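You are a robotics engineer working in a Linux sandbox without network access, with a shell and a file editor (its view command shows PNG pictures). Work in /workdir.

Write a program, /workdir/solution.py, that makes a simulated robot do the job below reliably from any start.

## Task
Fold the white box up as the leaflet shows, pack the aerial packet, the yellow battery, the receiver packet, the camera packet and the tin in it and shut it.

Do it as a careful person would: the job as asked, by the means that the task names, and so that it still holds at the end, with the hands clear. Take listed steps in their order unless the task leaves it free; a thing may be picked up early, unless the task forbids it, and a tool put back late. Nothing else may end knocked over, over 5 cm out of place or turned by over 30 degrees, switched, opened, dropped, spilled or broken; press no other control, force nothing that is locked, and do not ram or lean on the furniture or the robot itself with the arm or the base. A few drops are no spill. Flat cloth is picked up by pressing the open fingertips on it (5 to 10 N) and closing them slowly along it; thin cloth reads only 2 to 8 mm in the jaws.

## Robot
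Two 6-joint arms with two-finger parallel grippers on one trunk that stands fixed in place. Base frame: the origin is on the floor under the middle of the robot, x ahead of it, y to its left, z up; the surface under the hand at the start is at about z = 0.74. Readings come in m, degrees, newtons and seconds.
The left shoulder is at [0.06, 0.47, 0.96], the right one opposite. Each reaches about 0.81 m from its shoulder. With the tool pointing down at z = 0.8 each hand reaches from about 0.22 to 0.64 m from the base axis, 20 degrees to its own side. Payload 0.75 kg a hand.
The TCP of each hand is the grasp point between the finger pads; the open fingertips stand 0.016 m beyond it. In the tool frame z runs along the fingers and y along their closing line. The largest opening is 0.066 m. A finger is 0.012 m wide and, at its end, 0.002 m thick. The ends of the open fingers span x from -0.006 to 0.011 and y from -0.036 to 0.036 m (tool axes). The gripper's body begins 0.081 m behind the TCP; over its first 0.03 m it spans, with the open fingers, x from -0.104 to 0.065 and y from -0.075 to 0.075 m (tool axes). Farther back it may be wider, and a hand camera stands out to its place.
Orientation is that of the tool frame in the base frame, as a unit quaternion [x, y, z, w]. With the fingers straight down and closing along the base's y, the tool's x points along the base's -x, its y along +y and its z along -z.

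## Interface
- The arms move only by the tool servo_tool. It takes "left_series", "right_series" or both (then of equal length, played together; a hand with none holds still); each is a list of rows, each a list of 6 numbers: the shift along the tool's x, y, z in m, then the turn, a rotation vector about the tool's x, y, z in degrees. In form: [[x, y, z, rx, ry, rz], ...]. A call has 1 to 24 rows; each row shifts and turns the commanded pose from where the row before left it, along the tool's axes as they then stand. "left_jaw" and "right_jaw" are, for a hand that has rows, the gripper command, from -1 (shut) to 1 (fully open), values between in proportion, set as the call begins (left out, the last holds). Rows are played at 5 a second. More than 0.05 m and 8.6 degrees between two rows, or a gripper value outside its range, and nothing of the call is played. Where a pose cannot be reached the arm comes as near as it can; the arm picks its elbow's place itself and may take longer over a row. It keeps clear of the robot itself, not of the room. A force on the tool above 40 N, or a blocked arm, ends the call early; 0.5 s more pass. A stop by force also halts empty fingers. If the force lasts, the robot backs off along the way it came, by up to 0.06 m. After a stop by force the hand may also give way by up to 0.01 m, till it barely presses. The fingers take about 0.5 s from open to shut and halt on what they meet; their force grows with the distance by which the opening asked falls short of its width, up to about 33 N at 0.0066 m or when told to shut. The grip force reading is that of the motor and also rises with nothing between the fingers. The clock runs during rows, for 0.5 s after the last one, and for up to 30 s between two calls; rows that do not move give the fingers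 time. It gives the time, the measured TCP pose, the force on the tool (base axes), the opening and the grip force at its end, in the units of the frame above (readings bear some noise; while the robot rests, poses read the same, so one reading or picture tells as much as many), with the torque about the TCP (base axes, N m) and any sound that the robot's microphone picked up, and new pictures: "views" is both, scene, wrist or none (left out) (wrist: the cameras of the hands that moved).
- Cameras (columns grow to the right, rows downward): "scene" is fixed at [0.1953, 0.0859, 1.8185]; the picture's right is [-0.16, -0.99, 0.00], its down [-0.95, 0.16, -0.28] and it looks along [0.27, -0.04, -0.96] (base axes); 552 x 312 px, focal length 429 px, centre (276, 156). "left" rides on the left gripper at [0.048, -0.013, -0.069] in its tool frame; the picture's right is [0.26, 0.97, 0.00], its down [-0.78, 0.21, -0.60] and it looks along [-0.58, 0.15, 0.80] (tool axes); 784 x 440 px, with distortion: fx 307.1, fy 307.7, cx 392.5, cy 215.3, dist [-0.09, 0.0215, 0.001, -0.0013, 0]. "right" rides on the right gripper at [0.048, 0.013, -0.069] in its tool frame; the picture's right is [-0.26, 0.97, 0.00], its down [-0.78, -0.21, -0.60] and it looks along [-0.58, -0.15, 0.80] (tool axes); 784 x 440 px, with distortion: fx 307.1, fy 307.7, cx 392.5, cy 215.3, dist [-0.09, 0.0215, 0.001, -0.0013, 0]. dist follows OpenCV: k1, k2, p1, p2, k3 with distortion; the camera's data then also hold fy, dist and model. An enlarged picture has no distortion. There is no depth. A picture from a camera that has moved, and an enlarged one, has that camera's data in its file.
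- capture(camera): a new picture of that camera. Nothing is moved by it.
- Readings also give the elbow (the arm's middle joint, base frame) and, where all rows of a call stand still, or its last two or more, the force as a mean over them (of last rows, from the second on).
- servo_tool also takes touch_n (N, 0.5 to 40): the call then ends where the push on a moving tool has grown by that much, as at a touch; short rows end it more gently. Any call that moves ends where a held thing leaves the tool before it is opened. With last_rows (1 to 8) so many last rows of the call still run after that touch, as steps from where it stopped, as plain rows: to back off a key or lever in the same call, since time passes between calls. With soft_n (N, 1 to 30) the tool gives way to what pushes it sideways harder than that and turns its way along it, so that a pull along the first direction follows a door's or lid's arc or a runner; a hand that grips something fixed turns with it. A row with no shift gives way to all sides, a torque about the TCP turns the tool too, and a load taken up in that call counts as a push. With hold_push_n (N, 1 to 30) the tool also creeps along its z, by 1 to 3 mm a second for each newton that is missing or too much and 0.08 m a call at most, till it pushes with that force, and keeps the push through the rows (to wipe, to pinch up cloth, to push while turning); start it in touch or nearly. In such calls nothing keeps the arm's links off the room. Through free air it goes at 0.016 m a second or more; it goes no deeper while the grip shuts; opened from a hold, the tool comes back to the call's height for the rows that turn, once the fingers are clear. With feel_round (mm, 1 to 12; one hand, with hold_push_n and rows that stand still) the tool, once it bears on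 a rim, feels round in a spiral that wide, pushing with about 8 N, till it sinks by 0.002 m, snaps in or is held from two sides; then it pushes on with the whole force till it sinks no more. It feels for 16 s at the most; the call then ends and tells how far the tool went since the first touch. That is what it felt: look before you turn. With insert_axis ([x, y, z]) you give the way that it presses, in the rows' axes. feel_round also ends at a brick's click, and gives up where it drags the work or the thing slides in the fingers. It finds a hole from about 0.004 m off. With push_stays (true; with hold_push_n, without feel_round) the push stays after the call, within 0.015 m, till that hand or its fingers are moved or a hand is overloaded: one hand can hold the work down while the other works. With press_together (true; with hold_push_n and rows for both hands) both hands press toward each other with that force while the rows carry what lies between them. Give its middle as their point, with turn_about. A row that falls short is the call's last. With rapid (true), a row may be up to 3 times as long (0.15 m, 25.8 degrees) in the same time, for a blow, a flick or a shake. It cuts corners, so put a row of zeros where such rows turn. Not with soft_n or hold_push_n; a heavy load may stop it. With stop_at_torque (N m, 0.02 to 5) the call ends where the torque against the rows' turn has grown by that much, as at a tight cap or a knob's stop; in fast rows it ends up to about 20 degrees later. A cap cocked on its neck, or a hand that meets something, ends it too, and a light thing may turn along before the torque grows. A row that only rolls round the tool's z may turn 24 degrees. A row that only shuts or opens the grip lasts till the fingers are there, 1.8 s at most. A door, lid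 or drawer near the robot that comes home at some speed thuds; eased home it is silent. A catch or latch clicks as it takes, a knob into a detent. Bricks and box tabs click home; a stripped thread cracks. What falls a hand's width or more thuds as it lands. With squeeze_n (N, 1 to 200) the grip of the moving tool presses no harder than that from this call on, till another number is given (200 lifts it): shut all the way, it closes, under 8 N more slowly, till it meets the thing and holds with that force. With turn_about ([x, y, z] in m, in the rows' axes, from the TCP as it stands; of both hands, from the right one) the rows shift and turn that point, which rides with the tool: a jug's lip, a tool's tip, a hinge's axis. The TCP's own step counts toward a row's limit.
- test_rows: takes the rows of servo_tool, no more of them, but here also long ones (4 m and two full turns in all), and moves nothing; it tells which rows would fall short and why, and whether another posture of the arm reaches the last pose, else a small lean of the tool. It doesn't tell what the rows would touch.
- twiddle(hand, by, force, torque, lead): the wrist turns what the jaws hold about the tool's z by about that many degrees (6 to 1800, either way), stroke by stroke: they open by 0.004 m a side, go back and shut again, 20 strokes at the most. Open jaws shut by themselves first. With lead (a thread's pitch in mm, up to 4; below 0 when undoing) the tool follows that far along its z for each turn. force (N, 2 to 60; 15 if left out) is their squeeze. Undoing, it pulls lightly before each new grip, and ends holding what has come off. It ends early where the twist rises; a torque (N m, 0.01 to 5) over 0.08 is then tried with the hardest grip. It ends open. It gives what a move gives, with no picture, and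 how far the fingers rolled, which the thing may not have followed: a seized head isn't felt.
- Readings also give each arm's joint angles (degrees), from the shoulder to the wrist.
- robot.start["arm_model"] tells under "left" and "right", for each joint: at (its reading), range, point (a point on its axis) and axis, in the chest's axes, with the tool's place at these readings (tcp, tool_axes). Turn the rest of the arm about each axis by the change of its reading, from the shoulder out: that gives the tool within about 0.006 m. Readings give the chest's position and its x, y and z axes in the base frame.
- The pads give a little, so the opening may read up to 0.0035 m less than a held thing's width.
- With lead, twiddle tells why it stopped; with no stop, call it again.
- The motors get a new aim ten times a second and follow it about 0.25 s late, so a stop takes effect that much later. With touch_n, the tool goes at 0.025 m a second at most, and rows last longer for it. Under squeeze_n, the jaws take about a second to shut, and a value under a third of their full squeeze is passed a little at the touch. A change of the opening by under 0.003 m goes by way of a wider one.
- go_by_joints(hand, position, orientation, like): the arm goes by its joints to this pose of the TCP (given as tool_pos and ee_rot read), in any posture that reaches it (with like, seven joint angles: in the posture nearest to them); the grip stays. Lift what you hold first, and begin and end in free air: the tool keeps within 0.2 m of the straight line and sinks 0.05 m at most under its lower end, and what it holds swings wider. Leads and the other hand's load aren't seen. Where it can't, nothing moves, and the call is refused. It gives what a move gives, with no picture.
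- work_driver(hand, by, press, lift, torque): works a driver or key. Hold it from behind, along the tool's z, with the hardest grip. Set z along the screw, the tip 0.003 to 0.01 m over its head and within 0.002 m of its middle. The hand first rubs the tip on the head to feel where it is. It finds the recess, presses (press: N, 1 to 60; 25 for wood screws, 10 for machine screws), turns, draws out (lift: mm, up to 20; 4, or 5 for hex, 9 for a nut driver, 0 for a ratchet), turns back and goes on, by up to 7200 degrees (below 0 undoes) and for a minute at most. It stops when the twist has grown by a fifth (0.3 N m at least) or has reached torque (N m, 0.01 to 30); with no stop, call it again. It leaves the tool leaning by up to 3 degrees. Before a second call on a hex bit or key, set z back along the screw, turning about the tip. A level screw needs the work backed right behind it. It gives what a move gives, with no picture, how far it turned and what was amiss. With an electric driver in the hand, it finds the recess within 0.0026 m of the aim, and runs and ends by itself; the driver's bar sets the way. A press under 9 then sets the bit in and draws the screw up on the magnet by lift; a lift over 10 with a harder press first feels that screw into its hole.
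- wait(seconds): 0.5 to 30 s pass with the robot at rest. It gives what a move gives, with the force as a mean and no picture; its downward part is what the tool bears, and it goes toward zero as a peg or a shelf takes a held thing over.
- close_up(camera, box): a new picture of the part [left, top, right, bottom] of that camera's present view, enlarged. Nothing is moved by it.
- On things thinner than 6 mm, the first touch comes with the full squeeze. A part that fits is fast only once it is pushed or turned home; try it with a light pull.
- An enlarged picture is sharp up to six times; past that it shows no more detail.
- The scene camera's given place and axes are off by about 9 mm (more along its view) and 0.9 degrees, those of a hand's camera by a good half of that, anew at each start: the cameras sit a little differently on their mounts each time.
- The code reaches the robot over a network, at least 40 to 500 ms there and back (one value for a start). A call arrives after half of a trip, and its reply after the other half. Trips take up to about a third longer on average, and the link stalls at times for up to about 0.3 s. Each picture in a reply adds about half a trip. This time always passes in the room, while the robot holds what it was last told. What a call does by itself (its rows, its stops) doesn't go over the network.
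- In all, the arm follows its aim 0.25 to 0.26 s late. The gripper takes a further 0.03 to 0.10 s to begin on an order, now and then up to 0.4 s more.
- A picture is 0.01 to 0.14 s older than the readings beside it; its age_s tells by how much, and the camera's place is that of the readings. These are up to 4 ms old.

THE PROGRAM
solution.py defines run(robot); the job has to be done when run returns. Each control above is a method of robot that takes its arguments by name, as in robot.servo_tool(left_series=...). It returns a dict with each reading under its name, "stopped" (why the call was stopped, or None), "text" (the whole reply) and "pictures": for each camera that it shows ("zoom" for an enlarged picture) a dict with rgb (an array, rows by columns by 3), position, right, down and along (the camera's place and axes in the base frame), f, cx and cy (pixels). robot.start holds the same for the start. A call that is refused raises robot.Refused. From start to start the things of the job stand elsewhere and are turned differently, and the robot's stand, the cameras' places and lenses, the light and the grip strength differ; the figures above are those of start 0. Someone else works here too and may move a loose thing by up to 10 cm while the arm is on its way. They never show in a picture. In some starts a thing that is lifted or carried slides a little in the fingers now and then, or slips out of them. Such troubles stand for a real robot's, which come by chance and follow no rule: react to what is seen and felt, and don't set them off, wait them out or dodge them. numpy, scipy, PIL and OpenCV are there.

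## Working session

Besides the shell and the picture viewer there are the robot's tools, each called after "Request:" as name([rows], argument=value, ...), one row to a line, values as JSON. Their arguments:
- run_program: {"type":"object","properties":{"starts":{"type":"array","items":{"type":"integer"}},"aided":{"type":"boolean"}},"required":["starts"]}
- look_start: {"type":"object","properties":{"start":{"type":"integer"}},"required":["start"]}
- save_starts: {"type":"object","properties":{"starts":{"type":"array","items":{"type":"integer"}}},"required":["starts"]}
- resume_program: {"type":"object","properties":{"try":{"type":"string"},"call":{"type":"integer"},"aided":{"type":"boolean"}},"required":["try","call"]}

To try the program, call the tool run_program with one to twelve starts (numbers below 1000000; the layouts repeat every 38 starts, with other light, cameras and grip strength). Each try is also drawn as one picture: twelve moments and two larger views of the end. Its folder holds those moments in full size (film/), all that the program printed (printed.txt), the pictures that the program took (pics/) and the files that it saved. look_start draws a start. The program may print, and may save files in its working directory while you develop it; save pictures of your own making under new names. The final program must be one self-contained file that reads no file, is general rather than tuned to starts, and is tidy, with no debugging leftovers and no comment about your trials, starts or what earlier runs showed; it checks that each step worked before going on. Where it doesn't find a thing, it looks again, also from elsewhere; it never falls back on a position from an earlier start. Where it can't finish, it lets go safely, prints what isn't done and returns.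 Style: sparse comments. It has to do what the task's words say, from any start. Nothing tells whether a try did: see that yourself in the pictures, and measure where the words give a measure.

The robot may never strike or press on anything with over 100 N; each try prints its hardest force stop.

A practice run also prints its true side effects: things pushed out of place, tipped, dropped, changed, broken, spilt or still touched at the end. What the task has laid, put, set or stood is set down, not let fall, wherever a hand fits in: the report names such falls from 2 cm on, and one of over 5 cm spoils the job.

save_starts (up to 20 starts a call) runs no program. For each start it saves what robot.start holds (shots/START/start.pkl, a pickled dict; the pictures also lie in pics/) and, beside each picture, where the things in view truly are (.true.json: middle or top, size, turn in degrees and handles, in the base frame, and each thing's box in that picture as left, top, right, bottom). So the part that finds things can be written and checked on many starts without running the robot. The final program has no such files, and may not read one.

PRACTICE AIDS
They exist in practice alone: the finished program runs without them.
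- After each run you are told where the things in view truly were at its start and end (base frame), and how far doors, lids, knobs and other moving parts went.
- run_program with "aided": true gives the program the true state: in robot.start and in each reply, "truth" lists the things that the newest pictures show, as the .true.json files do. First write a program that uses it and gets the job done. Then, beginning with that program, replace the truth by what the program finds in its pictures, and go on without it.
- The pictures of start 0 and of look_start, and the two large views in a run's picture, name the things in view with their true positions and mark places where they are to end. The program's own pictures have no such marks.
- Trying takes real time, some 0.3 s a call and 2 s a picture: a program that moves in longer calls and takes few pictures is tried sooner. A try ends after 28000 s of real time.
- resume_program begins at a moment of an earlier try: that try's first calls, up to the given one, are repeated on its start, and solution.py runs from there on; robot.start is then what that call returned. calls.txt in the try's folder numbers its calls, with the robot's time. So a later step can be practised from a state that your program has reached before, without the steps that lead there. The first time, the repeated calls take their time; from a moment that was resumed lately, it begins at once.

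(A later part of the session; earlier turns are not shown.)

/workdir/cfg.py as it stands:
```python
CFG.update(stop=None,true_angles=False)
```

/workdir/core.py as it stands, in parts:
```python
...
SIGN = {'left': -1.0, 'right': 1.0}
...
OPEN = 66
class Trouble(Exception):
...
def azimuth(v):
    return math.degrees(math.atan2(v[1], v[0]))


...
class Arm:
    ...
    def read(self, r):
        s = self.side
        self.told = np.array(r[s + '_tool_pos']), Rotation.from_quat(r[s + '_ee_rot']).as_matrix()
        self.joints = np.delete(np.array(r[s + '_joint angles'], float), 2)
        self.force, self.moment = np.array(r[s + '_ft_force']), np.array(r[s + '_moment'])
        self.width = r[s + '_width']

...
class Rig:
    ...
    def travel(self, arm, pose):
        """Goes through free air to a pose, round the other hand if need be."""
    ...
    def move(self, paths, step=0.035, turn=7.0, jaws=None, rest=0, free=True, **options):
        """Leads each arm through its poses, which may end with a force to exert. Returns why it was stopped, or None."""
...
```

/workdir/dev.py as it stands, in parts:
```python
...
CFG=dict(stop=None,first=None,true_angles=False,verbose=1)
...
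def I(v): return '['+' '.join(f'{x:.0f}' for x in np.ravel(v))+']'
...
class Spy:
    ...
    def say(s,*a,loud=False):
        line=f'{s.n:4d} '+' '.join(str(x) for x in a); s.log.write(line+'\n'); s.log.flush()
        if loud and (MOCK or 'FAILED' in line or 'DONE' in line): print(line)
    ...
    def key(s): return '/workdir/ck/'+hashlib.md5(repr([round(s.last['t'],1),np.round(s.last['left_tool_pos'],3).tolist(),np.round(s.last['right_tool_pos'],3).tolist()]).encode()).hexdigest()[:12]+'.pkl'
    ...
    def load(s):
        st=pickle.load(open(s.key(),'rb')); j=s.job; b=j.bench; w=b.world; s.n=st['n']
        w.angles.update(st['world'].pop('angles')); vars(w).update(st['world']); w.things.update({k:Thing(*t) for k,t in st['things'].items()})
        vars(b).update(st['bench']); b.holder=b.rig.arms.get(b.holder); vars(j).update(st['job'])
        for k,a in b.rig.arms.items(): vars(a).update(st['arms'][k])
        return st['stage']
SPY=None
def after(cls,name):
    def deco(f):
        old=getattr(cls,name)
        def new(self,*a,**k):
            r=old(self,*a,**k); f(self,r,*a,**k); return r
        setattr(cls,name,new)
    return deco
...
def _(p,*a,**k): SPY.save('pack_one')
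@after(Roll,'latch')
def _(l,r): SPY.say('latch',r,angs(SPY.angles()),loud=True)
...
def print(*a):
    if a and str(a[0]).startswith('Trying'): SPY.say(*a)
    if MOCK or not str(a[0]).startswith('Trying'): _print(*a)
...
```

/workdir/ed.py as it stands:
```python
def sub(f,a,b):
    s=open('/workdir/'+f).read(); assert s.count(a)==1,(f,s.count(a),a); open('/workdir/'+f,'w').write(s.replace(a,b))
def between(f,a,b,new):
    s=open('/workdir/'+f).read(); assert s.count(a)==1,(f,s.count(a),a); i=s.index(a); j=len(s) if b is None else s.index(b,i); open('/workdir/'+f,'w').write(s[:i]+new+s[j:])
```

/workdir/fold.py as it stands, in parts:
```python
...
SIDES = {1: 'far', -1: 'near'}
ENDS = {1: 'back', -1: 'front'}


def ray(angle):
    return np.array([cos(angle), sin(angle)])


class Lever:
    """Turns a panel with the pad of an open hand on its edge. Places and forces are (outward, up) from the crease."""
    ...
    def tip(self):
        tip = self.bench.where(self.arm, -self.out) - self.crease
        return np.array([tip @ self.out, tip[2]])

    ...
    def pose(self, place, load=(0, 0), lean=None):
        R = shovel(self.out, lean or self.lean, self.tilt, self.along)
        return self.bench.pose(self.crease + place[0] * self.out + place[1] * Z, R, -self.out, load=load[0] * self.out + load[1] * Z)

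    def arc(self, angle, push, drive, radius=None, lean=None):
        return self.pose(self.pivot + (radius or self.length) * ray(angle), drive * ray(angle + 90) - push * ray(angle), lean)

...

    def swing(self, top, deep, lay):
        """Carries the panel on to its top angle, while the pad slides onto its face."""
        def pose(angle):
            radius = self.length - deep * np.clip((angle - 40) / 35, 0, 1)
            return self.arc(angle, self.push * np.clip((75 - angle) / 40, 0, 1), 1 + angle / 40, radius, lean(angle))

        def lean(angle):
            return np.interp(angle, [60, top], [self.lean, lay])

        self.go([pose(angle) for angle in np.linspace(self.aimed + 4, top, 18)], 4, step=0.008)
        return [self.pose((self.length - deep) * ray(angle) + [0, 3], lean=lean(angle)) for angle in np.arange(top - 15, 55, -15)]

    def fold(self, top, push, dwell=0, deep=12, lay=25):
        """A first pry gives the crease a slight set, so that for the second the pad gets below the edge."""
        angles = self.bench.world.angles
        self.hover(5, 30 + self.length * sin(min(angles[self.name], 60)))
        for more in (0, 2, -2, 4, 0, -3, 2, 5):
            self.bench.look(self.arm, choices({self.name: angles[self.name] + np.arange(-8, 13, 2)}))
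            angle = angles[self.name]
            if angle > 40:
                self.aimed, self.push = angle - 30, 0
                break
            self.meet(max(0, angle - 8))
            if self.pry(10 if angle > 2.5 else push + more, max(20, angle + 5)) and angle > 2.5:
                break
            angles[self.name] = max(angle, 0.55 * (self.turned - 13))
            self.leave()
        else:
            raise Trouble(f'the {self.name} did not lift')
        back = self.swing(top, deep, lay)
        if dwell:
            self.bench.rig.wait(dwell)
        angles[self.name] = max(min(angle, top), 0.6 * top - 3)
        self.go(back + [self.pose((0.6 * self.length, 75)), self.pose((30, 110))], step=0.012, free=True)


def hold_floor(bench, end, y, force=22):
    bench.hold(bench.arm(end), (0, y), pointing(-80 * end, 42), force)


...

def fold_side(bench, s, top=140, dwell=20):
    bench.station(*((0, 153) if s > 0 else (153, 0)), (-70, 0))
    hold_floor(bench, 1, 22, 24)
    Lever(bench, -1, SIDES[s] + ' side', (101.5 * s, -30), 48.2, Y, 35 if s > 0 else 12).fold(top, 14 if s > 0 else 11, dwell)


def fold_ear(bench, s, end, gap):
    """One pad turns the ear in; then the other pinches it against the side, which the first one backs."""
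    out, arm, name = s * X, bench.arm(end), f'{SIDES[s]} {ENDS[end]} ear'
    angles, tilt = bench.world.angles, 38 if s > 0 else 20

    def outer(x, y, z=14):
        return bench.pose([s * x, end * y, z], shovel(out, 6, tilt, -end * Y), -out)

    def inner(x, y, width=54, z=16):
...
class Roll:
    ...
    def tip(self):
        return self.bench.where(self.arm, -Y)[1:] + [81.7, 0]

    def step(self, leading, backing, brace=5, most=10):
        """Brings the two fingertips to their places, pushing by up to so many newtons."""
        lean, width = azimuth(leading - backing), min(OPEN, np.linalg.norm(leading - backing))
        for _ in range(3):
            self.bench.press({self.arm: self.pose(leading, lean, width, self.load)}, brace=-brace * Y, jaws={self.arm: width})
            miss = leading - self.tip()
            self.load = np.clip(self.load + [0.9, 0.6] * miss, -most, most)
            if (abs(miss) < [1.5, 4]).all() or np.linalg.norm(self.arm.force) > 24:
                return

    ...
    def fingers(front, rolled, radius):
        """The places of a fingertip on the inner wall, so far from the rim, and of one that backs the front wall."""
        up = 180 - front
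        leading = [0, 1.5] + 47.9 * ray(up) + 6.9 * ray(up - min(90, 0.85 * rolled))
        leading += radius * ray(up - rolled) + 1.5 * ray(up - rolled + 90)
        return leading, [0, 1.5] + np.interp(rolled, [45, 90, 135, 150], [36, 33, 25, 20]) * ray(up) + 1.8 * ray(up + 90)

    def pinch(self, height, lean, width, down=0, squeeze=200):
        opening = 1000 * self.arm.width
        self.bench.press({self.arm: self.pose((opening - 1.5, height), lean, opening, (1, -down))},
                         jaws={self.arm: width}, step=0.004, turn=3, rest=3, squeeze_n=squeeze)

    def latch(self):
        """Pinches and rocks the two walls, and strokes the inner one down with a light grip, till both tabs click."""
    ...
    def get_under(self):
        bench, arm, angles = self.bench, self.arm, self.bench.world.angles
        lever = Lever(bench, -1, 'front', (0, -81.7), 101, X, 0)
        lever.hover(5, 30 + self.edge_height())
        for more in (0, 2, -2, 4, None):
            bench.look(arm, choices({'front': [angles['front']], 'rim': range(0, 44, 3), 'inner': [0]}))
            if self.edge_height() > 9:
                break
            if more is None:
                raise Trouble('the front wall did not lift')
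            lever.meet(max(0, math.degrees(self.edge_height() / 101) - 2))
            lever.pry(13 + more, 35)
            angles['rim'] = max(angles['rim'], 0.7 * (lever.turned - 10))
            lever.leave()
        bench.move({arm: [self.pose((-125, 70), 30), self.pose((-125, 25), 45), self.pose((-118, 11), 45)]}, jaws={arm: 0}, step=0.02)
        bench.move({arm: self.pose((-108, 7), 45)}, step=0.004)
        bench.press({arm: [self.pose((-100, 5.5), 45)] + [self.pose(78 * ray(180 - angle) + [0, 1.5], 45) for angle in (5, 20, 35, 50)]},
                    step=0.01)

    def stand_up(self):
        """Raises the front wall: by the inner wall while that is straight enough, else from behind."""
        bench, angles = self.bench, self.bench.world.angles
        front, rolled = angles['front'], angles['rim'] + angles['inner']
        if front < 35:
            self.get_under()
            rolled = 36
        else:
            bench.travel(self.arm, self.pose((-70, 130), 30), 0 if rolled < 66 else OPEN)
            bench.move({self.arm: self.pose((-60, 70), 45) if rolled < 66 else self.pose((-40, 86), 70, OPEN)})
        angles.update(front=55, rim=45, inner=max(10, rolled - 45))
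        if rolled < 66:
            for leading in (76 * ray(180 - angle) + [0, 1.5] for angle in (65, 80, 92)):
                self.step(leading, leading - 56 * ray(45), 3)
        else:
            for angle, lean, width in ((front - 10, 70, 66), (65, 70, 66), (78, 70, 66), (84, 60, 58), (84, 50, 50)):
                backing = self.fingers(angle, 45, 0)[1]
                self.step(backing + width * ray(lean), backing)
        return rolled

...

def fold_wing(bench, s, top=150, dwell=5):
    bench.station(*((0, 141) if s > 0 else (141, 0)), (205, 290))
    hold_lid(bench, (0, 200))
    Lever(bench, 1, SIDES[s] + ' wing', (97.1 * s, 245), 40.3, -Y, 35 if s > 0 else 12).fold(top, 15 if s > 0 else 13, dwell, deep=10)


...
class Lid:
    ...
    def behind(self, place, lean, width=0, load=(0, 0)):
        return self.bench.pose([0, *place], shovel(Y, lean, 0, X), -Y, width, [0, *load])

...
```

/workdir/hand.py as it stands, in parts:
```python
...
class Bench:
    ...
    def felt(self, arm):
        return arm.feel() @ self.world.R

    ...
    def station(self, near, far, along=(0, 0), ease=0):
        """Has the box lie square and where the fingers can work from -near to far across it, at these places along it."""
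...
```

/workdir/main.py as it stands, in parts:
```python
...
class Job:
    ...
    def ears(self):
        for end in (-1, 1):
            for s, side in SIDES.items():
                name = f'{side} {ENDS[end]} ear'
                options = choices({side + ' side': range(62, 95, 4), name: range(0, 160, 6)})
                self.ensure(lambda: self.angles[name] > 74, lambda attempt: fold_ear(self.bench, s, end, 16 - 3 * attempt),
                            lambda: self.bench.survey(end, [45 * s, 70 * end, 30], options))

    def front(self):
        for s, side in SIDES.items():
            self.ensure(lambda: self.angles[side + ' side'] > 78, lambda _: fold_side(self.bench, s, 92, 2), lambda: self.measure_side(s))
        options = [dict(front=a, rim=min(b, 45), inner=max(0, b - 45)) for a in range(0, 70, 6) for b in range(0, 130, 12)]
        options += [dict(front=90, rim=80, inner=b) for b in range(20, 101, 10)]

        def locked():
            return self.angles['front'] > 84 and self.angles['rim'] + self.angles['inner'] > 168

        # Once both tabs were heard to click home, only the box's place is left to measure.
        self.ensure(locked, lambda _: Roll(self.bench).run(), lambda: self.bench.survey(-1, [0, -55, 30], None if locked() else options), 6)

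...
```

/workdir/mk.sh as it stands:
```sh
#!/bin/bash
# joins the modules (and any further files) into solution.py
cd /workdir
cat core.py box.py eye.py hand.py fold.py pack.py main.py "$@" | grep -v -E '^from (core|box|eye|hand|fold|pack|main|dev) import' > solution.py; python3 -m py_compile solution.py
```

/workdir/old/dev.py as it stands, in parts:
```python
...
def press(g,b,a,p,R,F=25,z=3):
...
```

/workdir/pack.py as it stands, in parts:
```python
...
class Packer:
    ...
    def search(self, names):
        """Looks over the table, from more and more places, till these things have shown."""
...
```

```bash
cd /workdir && cat ed.py && cp fold.py old/fold_058.py && python3 - <<'EOF'
from ed import *
between('fold.py','    def stand_up(self):','def fold_wing','''    def follow(self, *stages):
        for front, rolled, radius in stages:
            self.step(*self.fingers(front, rolled, radius), most=10 if rolled < 100 else 16)
            if rolled > 100 and np.linalg.norm(self.arm.force) > 35:
                raise Trouble('the inner wall is stuck')

    def stand_up(self):
        """Bends the rim while the wall is still clear of the ears, then raises the wall from behind."""
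        bench, arm, angles = self.bench, self.arm, self.bench.world.angles
        front, rolled = angles['front'], angles['rim'] + angles['inner']
        if front < 22:
            self.get_under()
            front, rolled = 50, 30
            self.step(80 * ray(120) + [0, 1.5], 80 * ray(120) - 50 * ray(50), 3)
        else:
            leading, backing = self.fingers(front, rolled, 24)
            lean = min(STEEPEST, azimuth(leading - backing))
            bench.travel(arm, self.pose(leading + [-25, 70], 30), OPEN)
            bench.move({arm: self.pose(leading + 14 * ray(270 - front - rolled), lean, OPEN)}, step=0.02)
        angles.update(front=50, rim=50, inner=max(5, rolled - 50))
        if rolled < 85:
            self.follow(*(stage for stage in ((55, 45, 26), (56, 62, 24), (57, 80, 23), (57, 98, 22)) if stage[1] > rolled))
            self.follow((68, 88, 22), (78, 77, 22), (82, 80, 22), (82, 90, 22))
        else:
            self.follow((55, 90, 24), (68, 88, 24), (78, 85, 24), (82, 90, 23))

    def run(self):
        bench, arm = self.bench, self.arm
        bench.station(0, 0)
        hold_floor(bench, 1, 45)
        self.stand_up()
        # Pressed fully upright, the front wall would jam the ears before the rim has pushed them down.
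        self.follow((83, 98, 22), (88, 103, 24), (90, 118, 27), (90, 135, 30), (90, 150, 32))
        if self.latch():
            bench.world.angles.update({'front': 90, 'rim': 80, 'inner': 100, 'near side': 89, 'far side': 89,
                                       'near front ear': 90, 'far front ear': 90})
            self.pinch(self.tip()[1], 0, 20)
            place, lean, width = self.tip() + [5, 0], 0, 32
        else:
            bench.world.angles.update(front=52, rim=50, inner=60)
            self.pinch(22, 0, 20)
            self.load = np.zeros(2)
            self.follow((88, 150, 30), (82, 130, 30), (66, 112, 30))
            place, lean, width = np.array([5, 72]), 40, OPEN
        bench.press({arm: self.pose(place, lean, width)}, jaws={arm: width}, rest=3)
        bench.move({arm: self.pose(place + [0, 90], lean, width)})


''')
sub('fold.py',"lean, width = azimuth(leading - backing), min(OPEN","lean, width = min(STEEPEST, azimuth(leading - backing)), min(OPEN")
sub('fold.py',"ENDS = {1: 'back', -1: 'front'}\n","ENDS = {1: 'back', -1: 'front'}\nSTEEPEST = 68\n")
sub('fold.py',"self.pose(78 * ray(180 - angle)","self.pose(80 * ray(180 - angle)")
sub('dev.py',"@after(Roll,'latch')","""@after(Roll,'step')
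def _(l,r,leading,backing,*a,**k):
    A=SPY.angles(); tip=l.tip()
    if 'inner' not in A: return
    up=180-A['front']; c=np.array([0,1.5])+47.9*ray(up)+6.9*ray(up-A['rim']); d=up-A['rim']-A['inner']
    SPY.say('roll',f"{A['front']:.0f}/{A['rim']:.0f}/{A['inner']:.0f} s{A.get('near side',0):.0f},{A.get('far side',0):.0f} e{A.get('near front ear',0):.0f},{A.get('far front ear',0):.0f} r{(tip-c)@ray(d):.0f} g{(tip-c)@ray(d+90)-1.5:.0f} m{I(leading-tip)} L{I(l.load)} F{I(l.bench.felt(l.arm)[1:])}")
@after(Roll,'latch')""")
EOF
sed -n '/def stand_up/,/^def fold_wing/p' fold.py | head -5; echo "CFG.update(stop=5,true_angles=False)" > cfg.py; ./mk.sh dev.py; python3 mock.py 2 24 2>&1 | tail -12; grep -n "CK" runs/058_start2/log.txt runs/058_start26/log.txt | grep -E " (39|40|41)[0-9] "
```

```text
def sub(f,a,b):
    s=open('/workdir/'+f).read(); assert s.count(a)==1,(f,s.count(a),a); open('/workdir/'+f,'w').write(s.replace(a,b))
def between(f,a,b,new):
    s=open('/workdir/'+f).read(); assert s.count(a)==1,(f,s.count(a),a); i=s.index(a); j=len(s) if b is None else s.index(b,i); open('/workdir/'+f,'w').write(s[:i]+new+s[j:])
    def stand_up(self):
        """Bends the rim while the wall is still clear of the ears, then raises the wall from behind."""
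        bench, arm, angles = self.bench, self.arm, self.bench.world.angles
        front, rolled = angles['front'], angles['rim'] + angles['inner']
        if front < 22:
2 calls 682 time 1036 pictures 54 cpu 8 ['no truth for yellow battery', 'no truth for yellow battery'] transfers 6
24 calls 712 time 1075 pictures 55 cpu 9 ['no truth for tin', 'no truth for tin'] transfers 7
runs/058_start2/log.txt:325: 397 CK stage t=710
runs/058_start2/log.txt:326: 398 CK ensure t=711
runs/058_start26/log.txt:321: 409 CK stage t=579
runs/058_start26/log.txt:322: 410 CK ensure t=580
```

Request:
resume_program(try="058_start2", call=398, aided=true)

```text
start 2: the program crashed; ended at 711 s after 0 calls; force stops 0; side effects: spares box is still touched; picture: runs/059_start2/film.png
truly, at the start (base frame, m): white box middle [0.436, -0.075, 0.741], turned -3.0 degrees; aerial packet middle [0.511, 0.369, 0.751], turned 101.0 degrees; white box inside top [0.436, -0.073, 0.743], turned -3.0 degrees; receiver packet middle [0.297, 0.25, 0.75], turned 78.0 degrees; camera packet middle [0.614, 0.237, 0.751], turned -15.0 degrees; tin middle [0.29, -0.359, 0.751], turned -37.0 degrees; white box front wall middle [0.429, -0.181, 0.741], turned to -0.0 degrees (shut 90.0, open 0.0); white box wall top middle [0.428, -0.208, 0.741], turned to -0.0 degrees (shut 90.0, open 0.0); white box left front ear middle [0.304, -0.175, 0.741], turned to -0.0 degrees (shut 90.0, open 0.0); white box inner wall middle [0.426, -0.235, 0.741], turned to -0.0 degrees (shut 90.0, open 0.0); white box left side middle [0.31, -0.068, 0.741], turned to 0.0 degrees (shut 90.0, open 0.0); white box right front ear middle [0.555, -0.19, 0.741], turned to -0.0 degrees (shut 90.0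, open 0.0); white box right side middle [0.561, -0.083, 0.741], turned to 0.0 degrees (shut 90.0, open 0.0); white box back wall middle [0.442, 0.03, 0.741], turned to -0.0 degrees (shut 90.0, open 0.0); white box left back ear middle [0.317, 0.037, 0.741], turned to 0.0 degrees (shut 90.0, open 0.0); white box left lid wing middle [0.333, 0.141, 0.741], turned to 0.0 degrees (shut 90.0, open 0.0)
truly, at the end (base frame, m): white box middle [0.408, -0.074, 0.741], turned -1.0 degrees; aerial packet middle [0.511, 0.369, 0.751], turned 101.0 degrees; white box inside top [0.409, -0.072, 0.743], turned -1.0 degrees; yellow battery middle [0.558, -0.365, 0.75], turned 48.0 degrees; receiver packet middle [0.347, 0.333, 0.75], turned 9.0 degrees; camera packet middle [0.614, 0.237, 0.751], turned -15.0 degrees; tin middle [0.349, -0.407, 0.751], turned -80.0 degrees; white box front wall middle [0.407, -0.18, 0.742], turned to 0.1 degrees (shut 90.0, open 0.0); white box wall top middle [0.407, -0.207, 0.742], turned to -0.1 degrees (shut 90.0, open 0.0); white box left front ear middle [0.332, -0.151, 0.769], turned to 90.1 degrees (shut 90.0, open 0.0); white box right front ear middle [0.483, -0.155, 0.769], turned to 86.2 degrees (shut 90.0, open 0.0); white box inner wall middle [0.406, -0.234, 0.742], turned to 0.0 degrees (shut 90.0, open 0.0); white box left side middle [0.304, -0.073, 0.765], turned to 82.5 degrees (shut 90.0, open 0.0); white box right side middle [0.513, -0.076, 0.765], turned to 82.9 degrees (shut 90.0, open 0.0); white box left back ear middle [0.332, 0.006, 0.769], turned to 89.1 degrees (shut 90.0, open 0.0); white box right back ear middle [0.487, 0.005, 0.769], turned to 86.6 degrees (shut 90.0, open 0.0)
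truly, parts that move: white box front wall turns from 90 (shut) to 0 (open) degrees: -0 at the start, -0.1 to 0.3 on the way, 0.1 at the end; white box wall top turns from 90 (shut) to 0 (open) degrees: -0 at the start, -0.1 to -0 on the way, -0.1 at the end; white box left front ear turns from 90 (shut) to 0 (open) degrees: -0 at the start, -14.8 to 161.6 on the way, 90.1 at the end; white box inner wall turns from 90 (shut) to 0 (open) degrees: -0 at the start, -0 to 0.1 on the way, 0 at the end; white box left side turns from 90 (shut) to 0 (open) degrees: 0 at the start, 0 to 141.6 on the way, 82.5 at the end; white box right front ear turns from 90 (shut) to 0 (open) degrees: -0 at the start, -9.8 to 163.1 on the way, 86.2 at the end; white box right side turns from 90 (shut) to 0 (open) degrees: 0 at the start, 0 to 139.3 on the way, 82.9 at the end; white box back wall turns from 90 (shut) to 0 (open) degrees: -0 at the start, -0 to 0.3 on the way, 0 at the end
Traceback (most recent call last):
  File "solution.py", line 2065, in run
    if robot.start['t']>0.5: i=spy.load()
                               ~~~~~~~~^^
  File "solution.py", line 1983, in load
    st=pickle.load(open(s.key(),'rb')); j=s.job; b=j.bench; w=b.world; s.n=st['n']
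                   ~~~~^^^^^^^^^^^^^^
FileNotFoundError: [Errno 2] No such file or directory: '/workdir/ck/46e89575ccdf.pkl'
```

```bash
cd /workdir && sed -n '394,402p' runs/058_start2/calls.txt | cut -c1-120; ls ck | wc -l; ls -lt ck | head -3; ls runs | tail -3; cat runs/059_start2/calls.txt | tail -3 | cut -c1-120; grep -n "REFUSED" runs/058_start2/log.txt | head; grep -c . solution.py; grep -n "STEEPEST" solution.py | head -3
```

```text
394 704.2 s servo_tool
395 705.7 s wait
396 706.1 s capture
397 709.7 s wait
398 711.1 s wait
399 713.4 s go_by_joints
400 716.2 s servo_tool
401 719.0 s go_by_joints
402 721.4 s go_by_joints
576
total 6912
-rw-r--r-- 1 agent agent  9926 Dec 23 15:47 b37f73033968.pkl
-rw-r--r-- 1 agent agent  9926 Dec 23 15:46 c19a8a0f8098.pkl
058_start7
058_start8
059_start2
396 706.1 s capture
397 709.7 s wait
398 711.1 s wait
1748
1232:STEEPEST = 68
1402:        lean, width = min(STEEPEST, azimuth(leading - backing)), min(OPEN, np.linalg.norm(leading - backing))
1473:            lean = min(STEEPEST, azimuth(leading - backing))
```

```bash
cd /workdir && python3 - <<'EOF'
from ed import *
sub('dev.py',"        st=pickle.load(open(s.key(),'rb')); j=s.job;","""        import glob
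        def far(f):
            st=pickle.load(open(f,'rb')); return sum(np.linalg.norm(st['arms'][k]['told'][0]-s.last[k+'_tool_pos'])+0.001*abs(st['arms'][k]['joints']-s.job.bench.rig.arms[k].joints).sum() for k in SIGN)+(CFG.get('n',st['n'])!=st['n'])
        f=s.key() if os.path.exists(s.key()) else min(glob.glob('/workdir/ck/*.pkl'),key=far)
        print('checkpoint',f,far(f),s.last['t'])
        st=pickle.load(open(f,'rb')); j=s.job;""")
EOF
echo "CFG.update(stop=5,true_angles=False,n=398)" > cfg.py; ./mk.sh dev.py; find ck -mmin +100 -delete; ls ck | wc -l
```

```text
274
```

Request:
resume_program(try="058_start2", call=398, aided=true)

```text
start 2: the program ran to its end; ended at 1249 s after 302 calls; force stops 5, the hardest at 40 N; side effects: none; picture: runs/060_start2/film.png
truly, at the start (base frame, m): white box middle [0.436, -0.075, 0.741], turned -3.0 degrees; aerial packet middle [0.511, 0.369, 0.751], turned 101.0 degrees; white box inside top [0.436, -0.073, 0.743], turned -3.0 degrees; receiver packet middle [0.297, 0.25, 0.75], turned 78.0 degrees; camera packet middle [0.614, 0.237, 0.751], turned -15.0 degrees; tin middle [0.29, -0.359, 0.751], turned -37.0 degrees; white box front wall middle [0.429, -0.181, 0.741], turned to -0.0 degrees (shut 90.0, open 0.0); white box wall top middle [0.428, -0.208, 0.741], turned to -0.0 degrees (shut 90.0, open 0.0); white box left front ear middle [0.304, -0.175, 0.741], turned to -0.0 degrees (shut 90.0, open 0.0); white box inner wall middle [0.426, -0.235, 0.741], turned to -0.0 degrees (shut 90.0, open 0.0); white box left side middle [0.31, -0.068, 0.741], turned to 0.0 degrees (shut 90.0, open 0.0); white box right front ear middle [0.555, -0.19, 0.741], turned to -0.0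 degrees (shut 90.0, open 0.0); white box right side middle [0.561, -0.083, 0.741], turned to 0.0 degrees (shut 90.0, open 0.0); white box back wall middle [0.442, 0.03, 0.741], turned to -0.0 degrees (shut 90.0, open 0.0); white box left back ear middle [0.317, 0.037, 0.741], turned to 0.0 degrees (shut 90.0, open 0.0); white box left lid wing middle [0.333, 0.141, 0.741], turned to 0.0 degrees (shut 90.0, open 0.0)
truly, at the end (base frame, m): white box middle [0.406, -0.08, 0.741], turned 0.0 degrees; aerial packet middle [0.511, 0.369, 0.751], turned 101.0 degrees; white box inside top [0.406, -0.078, 0.743], turned 0.0 degrees; yellow battery middle [0.558, -0.365, 0.75], turned 48.0 degrees; receiver packet middle [0.347, 0.333, 0.75], turned 9.0 degrees; camera packet middle [0.614, 0.237, 0.751], turned -15.0 degrees; tin middle [0.349, -0.407, 0.751], turned -80.0 degrees; white box wall top middle [0.406, -0.182, 0.785], turned to 89.0 degrees (shut 90.0, open 0.0); white box inner wall middle [0.406, -0.158, 0.798], turned to 1.1 degrees (shut 90.0, open 0.0); white box lid flap middle [0.406, 0.222, 0.742], turned to 0.0 degrees (shut 90.0, open 0.0); white box front wall middle [0.406, -0.173, 0.763], turned to 61.3 degrees (shut 90.0, open 0.0); white box left front ear middle [0.331, -0.153, 0.768], turned to 99.6 degrees (shut 90.0, open 0.0); white box lid middle [0.406, 0.126, 0.742], turned to -0.0 degrees (shut 90.0, open 0.0); white box right front ear middle [0.482, -0.153, 0.769], turned to 100.3 degrees (shut 90.0, open 0.0); white box left lid wing middle [0.291, 0.129, 0.742], turned to 0.1 degrees (shut 90.0, open 0.0); white box left side middle [0.302, -0.08, 0.766], turned to 84.9 degrees (shut 90.0, open 0.0)
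truly, parts that move: white box front wall turns from 90 (shut) to 0 (open) degrees: -0 at the start, -0 to 107.3 on the way, 61.3 at the end; white box wall top turns from 90 (shut) to 0 (open) degrees: -0 at the start, -0.7 to 153 on the way, 89 at the end; white box left front ear turns from 90 (shut) to 0 (open) degrees: -0 at the start, -0 to 168.4 on the way, 99.6 at the end; white box inner wall turns from 90 (shut) to 0 (open) degrees: -0 at the start, -1.8 to 14.4 on the way, 1.1 at the end; white box left side turns from 90 (shut) to 0 (open) degrees: 0 at the start, 0 to 92.1 on the way, 84.9 at the end; white box right front ear turns from 90 (shut) to 0 (open) degrees: -0 at the start, -0 to 168.1 on the way, 100.3 at the end; white box right side turns from 90 (shut) to 0 (open) degrees: 0 at the start, 0 to 91.6 on the way, 83.3 at the end; white box back wall turns from 90 (shut) to 0 (open) degrees: -0 at the start, -0 to 6.3 on the way, 0 at the end
checkpoint /workdir/ck/d8f5b49e0e31.pkl 0.000584161925296329 711.1
 530   TRACK FAILED
 533   TRACK FAILED
 698 FAILED Trouble('it would not stay') ensure:1866 < front:1897 < run:2076
```

```bash
cd /workdir && grep -E " roll |Trying|!!|>>|survey |latch|pry" runs/060_start2/log.txt | cut -c1-110 | head -48
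```

```text
 424 pry front (13, 35) False turned 16 push 10 front=1 rim=-1 inner=-1 NFE=90 NBE=89 FS=83 FFE=86 FBE=87
 438 pry front (15, 35) False turned 16 push 13 front=1 rim=-1 inner=-1 NFE=90 NBE=89 FS=83 FFE=86 FBE=86
 456 pry front (11, 35) False turned 30 push 12 front=13 rim=34 inner=14 NFE=90 NBE=89 FS=83 FFE=86 FBE=86
 463 roll 46/30/6 s0,83 e90,86 r29 g-1 m[0 -0] L[0 -0] F[-1 2]
 464 roll 57/30/6 s0,83 e90,86 r25 g-2 m[1 -0] L[1 -0] F[-4 4]
 465 roll 66/30/6 s0,83 e90,86 r20 g-2 m[-0 -1] L[1 -1] F[-4 5]
 466 roll 74/29/5 s0,83 e90,87 r14 g-3 m[0 -3] L[1 -3] F[-4 7]
 467 roll 83/23/2 s0,83 e90,88 r1 g-2 m[1 0] L[2 -3] F[-4 2]
 469 roll 92/22/2 s0,82 e105,105 r3 g-2 m[0 2] L[4 1] F[-5 -2]
 470 roll 94/31/5 s0,82 e120,121 r13 g-2 m[-0 -1] L[4 0] F[-7 -1]
 471 roll 97/35/6 s0,80 e128,142 r14 g-2 m[-1 -3] L[3 -1] F[-6 0]
 474 roll 99/36/7 s0,74 e127,136 r11 g-2 m[-0 -5] L[-3 -10] F[-1 10]
 477 roll 102/34/6 s0,72 e134,141 r8 g-1 m[2 -7] L[3 -10] F[-4 7]
 479 roll 107/66/6 s0,67 e156,156 r9 g-1 m[-1 -2] L[3 -14] F[-3 16]
 482 roll 78/126/8 s0,65 e160,159 r39 g1 m[1 11] L[0 4] F[-2 -0]
 484 roll 86/119/5 s0,65 e162,162 r31 g0 m[-1 -3] L[-4 -1] F[-1 4]
 485 !! stopped in row 1 (right hand): the held thing left the tool; the commanded pose is now the measured 
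 487 roll 83/137/6 s68,0 e165,164 r31 g2 m[1 -2] L[0 -3] F[-3 2]
 497 !! stopped in row 7 (right hand): the held thing left the tool; the commanded pose is now the measured 
 515 latch False front=78 rim=150 inner=6 NS=68 NFE=162 NBE=89 FFE=162 FBE=86
 516 !! stopped in row 8 (right hand): the held thing left the tool; the commanded pose is now the measured 
 520 roll 72/140/4 s68,0 e160,159 r33 g4 m[2 -3] L[1 -8] F[1 4]
 523 roll 71/126/4 s68,0 e156,155 r37 g2 m[-1 0] L[4 -5] F[1 -3]
 525 roll 60/106/2 s68,0 e137,136 r36 g-2 m[-1 -1] L[0 -6] F[2 2]
 542 survey front=59(59) rim=47(91) inner=53(1) <<<
 551 roll 59/91/1 s68,0 e100,100 r19 g5 m[1 0] L[0 0] F[-1 1]
 553 roll 70/85/1 s69,0 e105,106 r22 g0 m[-0 1] L[2 2] F[-3 -3]
 554 roll 79/81/0 s72,0 e114,115 r23 g-0 m[0 0] L[2 2] F[-3 -3]
 557 roll 85/79/0 s74,0 e119,120 r22 g-0 m[-1 -3] L[-2 -3] F[-1 -0]
 560 roll 82/86/1 s78,0 e121,122 r23 g-0 m[1 -4] L[1 -10] F[-0 5]
 561 roll 91/90/1 s91,0 e137,141 r22 g-1 m[-0 -3] L[1 -12] F[-2 13]
 562 roll 91/90/1 s92,0 e137,141 r23 g0 m[1 -12] L[2 -16] F[-11 27]
 563 !! stopped in row 2 (right hand): the force on the tool passed its limit at 40 N (the readings are from
 563 Trying again: stopped in row 2 (right hand): the force on the tool passed its limit at 40 N (the readings
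 571 survey front=60(61) rim=46(90) inner=51(1) <<<
 578 roll 61/90/1 s85,0 e100,100 r17 g4 m[1 1] L[1 1] F[-1 2]
 579 roll 71/90/1 s85,0 e100,100 r20 g3 m[1 2] L[1 2] F[-2 -2]
 580 roll 81/86/1 s85,0 e100,105 r21 g4 m[-1 -0] L[1 1] F[-3 -2]
 581 roll 85/84/0 s85,0 e103,107 r20 g1 m[1 -1] L[1 1] F[-3 -1]
 582 roll 88/84/1 s86,0 e105,110 r19 g0 m[-1 -3] L[0 -1] F[-2 0]
 585 roll 91/87/3 s89,0 e110,114 r20 g-1 m[1 -3] L[4 -7] F[-8 11]
 586 roll 91/87/8 s91,0 e111,115 r22 g-0 m[1 -10] L[5 -13] F[-16 23]
 587 !! stopped in row 2 (right hand): the force on the tool passed its limit at 40 N (the readings are from
 587 Trying again: stopped in row 2 (right hand): the force on the tool passed its limit at 40 N (the readings
 595 survey front=60(61) rim=46(91) inner=51(1) <<<
 603 roll 61/90/1 s85,0 e100,100 r18 g4 m[0 1] L[0 1] F[-0 1]
 604 roll 70/90/1 s85,0 e100,100 r20 g3 m[1 2] L[1 2] F[-2 -2]
 605 roll 81/86/1 s85,0 e100,105 r20 g4 m[0 -0] L[2 2] F[-4 -3]
```

```bash
cd /workdir
cat > sd.py <<'EOF'
# side flips: max angle, force there, set
import sys,glob,re
for run in sorted(glob.glob('runs/'+sys.argv[1])):
    L=open(run+'/log.txt').read().split('\n'); out=[]
    for k in ('FS','NS'):
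        best=(0,''); last=0; rest=[]
        for l in L:
            if 'lock the front' in l: break
            m=re.search(r' '+k+r'=(\d+)(?= |$)',l)
            if m and ' F[' in l:
                a=int(m.group(1))
                if a>best[0]: best=(a,[x for x in re.findall(r'[lr] (\[[-\d ]*\]) w(\d+) F(\[[-\d ]*\])',l) if x[1]!='0'],re.findall(k[0]+r'[FB]E=-?\d+',l))
                last=a
            if 'survey '+k in l: rest.append(l.split()[2])
        out.append(f'{k} max {best[0]} {best[1][0][0] if best[1] else ""} F{best[1][0][2] if best[1] else ""} {" ".join(best[2])} set {rest[:2]} end {last}')
    print(run[5:],' | '.join(out))
EOF
python3 sd.py '058_*'
```

```text
058_start10 FS max 136 [46 -26 45] F[-0 -2 5] FBE=-3 set ['FS=82(82)', 'FS=82(82)'] end 81 | NS max 139 [-44 -25 40] F[-7 -2 8] NFE=-6 NBE=-6 set ['NS=83(84)', 'NS=82(83)'] end 82
058_start11 FS max 136 [45 -25 45] F[1 -2 6] FFE=-3 FBE=-3 set ['FS=82(83)', 'FS=81(82)'] end 83 | NS max 139 [-45 -23 40] F[-7 -3 6] NFE=-6 NBE=-6 set ['NS=83(84)', 'NS=83(84)'] end 82
058_start12 FS max 136 [43 -24 47] F[-0 -1 3] FFE=-2 FBE=-2 set ['FS=82(82)', 'FS=81(81)'] end 81 | NS max 139 [-49 -26 38] F[-11 -4 8] NFE=-7 NBE=-7 set ['NS=83(85)', 'NS=82(83)'] end 84
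058_start13 FS max 136 [46 -26 45] F[2 -1 5] FFE=-3 FBE=-3 set ['FS=82(82)', 'FS=82(82)'] end 83 | NS max 140 [-46 -24 40] F[-11 -3 8] NFE=-9 NBE=-9 set ['NS=84(86)', 'NS=84(85)'] end 94
058_start2 FS max 137 [46 -26 43] F[1 -2 6] FFE=-4 FBE=-4 set ['FS=82(83)', 'FS=83(83)'] end 83 | NS max 139 [-44 -22 42] F[-7 -1 8] NFE=-7 NBE=-7 set ['NS=83(84)', 'NS=83(84)'] end 82
058_start26 FS max 137 [47 -27 44] F[1 -3 5] FFE=-3 FBE=-3 set ['FS=82(83)', 'FS=81(81)'] end 82 | NS max 139 [-45 -23 41] F[-7 -1 7] NBE=-7 set ['NS=83(84)', 'NS=82(83)'] end 82
058_start3 FS max 136 [45 -26 44] F[1 -1 4] FFE=-3 FBE=-3 set ['FS=82(82)', 'FS=82(83)'] end 83 | NS max 138 [-45 -23 40] F[-6 -1 6] NFE=-5 NBE=-5 set ['NS=83(84)', 'NS=82(82)'] end 82
058_start30 FS max 136 [46 -27 45] F[0 -1 5] FFE=-3 FBE=-3 set ['FS=82(82)', 'FS=82(83)'] end 83 | NS max 139 [-47 -23 39] F[-9 -3 7] NFE=-6 NBE=-6 set ['NS=84(85)', 'NS=82(83)'] end 83
058_start5 FS max 136 [47 -26 43] F[2 0 4] FFE=-3 FBE=-3 set ['FS=82(83)', 'FS=82(83)'] end 82 | NS max 138 [-47 -24 40] F[-7 -2 6] NFE=-6 NBE=-6 set ['NS=84(84)', 'NS=82(82)'] end 83
058_start6 FS max 137 [44 -26 44] F[1 -2 5] FFE=-3 FBE=-3 set ['FS=82(83)', 'FS=82(83)'] end 83 | NS max 139 [-45 -23 40] F[-7 -1 8] NFE=-6 NBE=-6 set ['NS=84(84)', 'NS=82(82)'] end 82
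058_start7 FS max 136 [45 -25 44] F[0 -1 4] FBE=-3 set ['FS=82(83)', 'FS=82(83)'] end 81 | NS max 139 [-45 -25 40] F[-7 -2 7] NFE=-7 NBE=-7 set ['NS=83(84)', 'NS=83(84)'] end 94
058_start8 FS max 137 [46 -26 44] F[3 -1 4] FBE=-4 set ['FS=83(83)', 'FS=82(82)'] end 81 | NS max 139 [-47 -26 38] F[-8 -2 8] NFE=-6 NBE=-6 set ['NS=83(84)', 'NS=84(85)'] end 83
```

```bash
cd /workdir && cp fold.py old/fold_060.py && cp old/fold_058.py fold.py && python3 - <<'EOF'
from ed import *
between('fold.py','    def run(self):','def fold_wing','''    def follow(self, *stages):
        for front, rolled, radius in stages:
            self.step(*self.fingers(front, rolled, radius), most=10 if rolled < 100 else 16)
            if rolled > 100 and np.linalg.norm(self.arm.force) > 35:
                raise Trouble('the inner wall is stuck')

    def run(self):
        bench, arm = self.bench, self.arm
        bench.station(0, 0)
        hold_floor(bench, 1, 45)
        begun = self.stand_up()
        # Pressed fully upright, the front wall would jam the ears before the rim has pushed them down.
        stages = ((84, 36, 30), (85, 50, 28), (85, 65, 27), (84, 78, 27), (83, 90, 27), (85, 97, 28),
                  (89, 103, 29), (90, 118, 31), (90, 135, 32), (90, 150, 33))
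        self.follow(*(stage for stage in stages if stage[1] > min(begun - 12, 100)))
        if self.latch():
            bench.world.angles.update({'front': 90, 'rim': 80, 'inner': 100, 'near side': 89, 'far side': 89,
                                       'near front ear': 90, 'far front ear': 90})
            self.pinch(self.tip()[1], 0, 20)
            place, lean, width = self.tip() + [5, 0], 0, 32
        else:
            bench.world.angles.update(front=52, rim=50, inner=60)
            self.pinch(22, 0, 20)
            self.load = np.zeros(2)
            self.follow((88, 150, 30), (82, 130, 30), (66, 112, 30))
            place, lean, width = np.array([5, 72]), 40, OPEN
        bench.press({arm: self.pose(place, lean, width)}, jaws={arm: width}, rest=3)
        bench.move({arm: self.pose(place + [0, 90], lean, width)})


''')
sub('fold.py','''    def swing(self, top, deep, lay):
        """Carries the panel on to its top angle, while the pad slides onto its face."""
        def pose(angle):
            radius = self.length - deep * np.clip((angle - 40) / 35, 0, 1)
            return self.arc(angle, self.push * np.clip((75 - angle) / 40, 0, 1), 1 + angle / 40, radius, lean(angle))
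''','''    def swing(self, top, deep, lay, harder=0):
        """Carries the panel on to its top angle, while the pad slides onto its face."""
        def pose(angle):
            radius = self.length - deep * np.clip((angle - 40) / 35, 0, 1)
            drive = 1 + angle / 40 + np.interp(angle, [top - 15, top], [0, harder])
            return self.arc(angle, self.push * np.clip((75 - angle) / 40, 0, 1), drive, radius, lean(angle))
''')
sub('fold.py',"def fold(self, top, push, dwell=0, deep=12, lay=25):","def fold(self, top, push, dwell=0, deep=12, lay=25, harder=0):")
sub('fold.py',"back = self.swing(top, deep, lay)","back = self.swing(top, deep, lay, harder)")
between('fold.py','def fold_side(','def fold_ear','''def fold_side(bench, s, top=148, dwell=15, harder=6):
    """The side has to stay nearly upright: leaning out, it would hold its ears up against the front wall's rim."""
    bench.station(*((0, 153) if s > 0 else (153, 0)), (-70, 0))
    hold_floor(bench, 1, 22, 24)
    lever = Lever(bench, -1, SIDES[s] + ' side', (101.5 * s, -30), 48.2, Y, 35 if s > 0 else 12)
    lever.fold(top, 14 if s > 0 else 11, dwell, harder=harder)


''')
sub('main.py',"fold_side(self.bench, s, 92, 2)","fold_side(self.bench, s, 92, 2, 0)")
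EOF
echo "CFG.update(stop=5,true_angles=False)" > cfg.py; ./mk.sh dev.py; python3 mock.py 2 24 12 2>&1 | tail -5
```

```text
2 calls 681 time 1029 pictures 54 cpu 9 ['no truth for yellow battery', 'no truth for yellow battery'] transfers 6
24 calls 711 time 1067 pictures 55 cpu 10 ['no truth for tin', 'no truth for tin'] transfers 7
12 calls 708 time 1065 pictures 55 cpu 10 [] transfers 7
```

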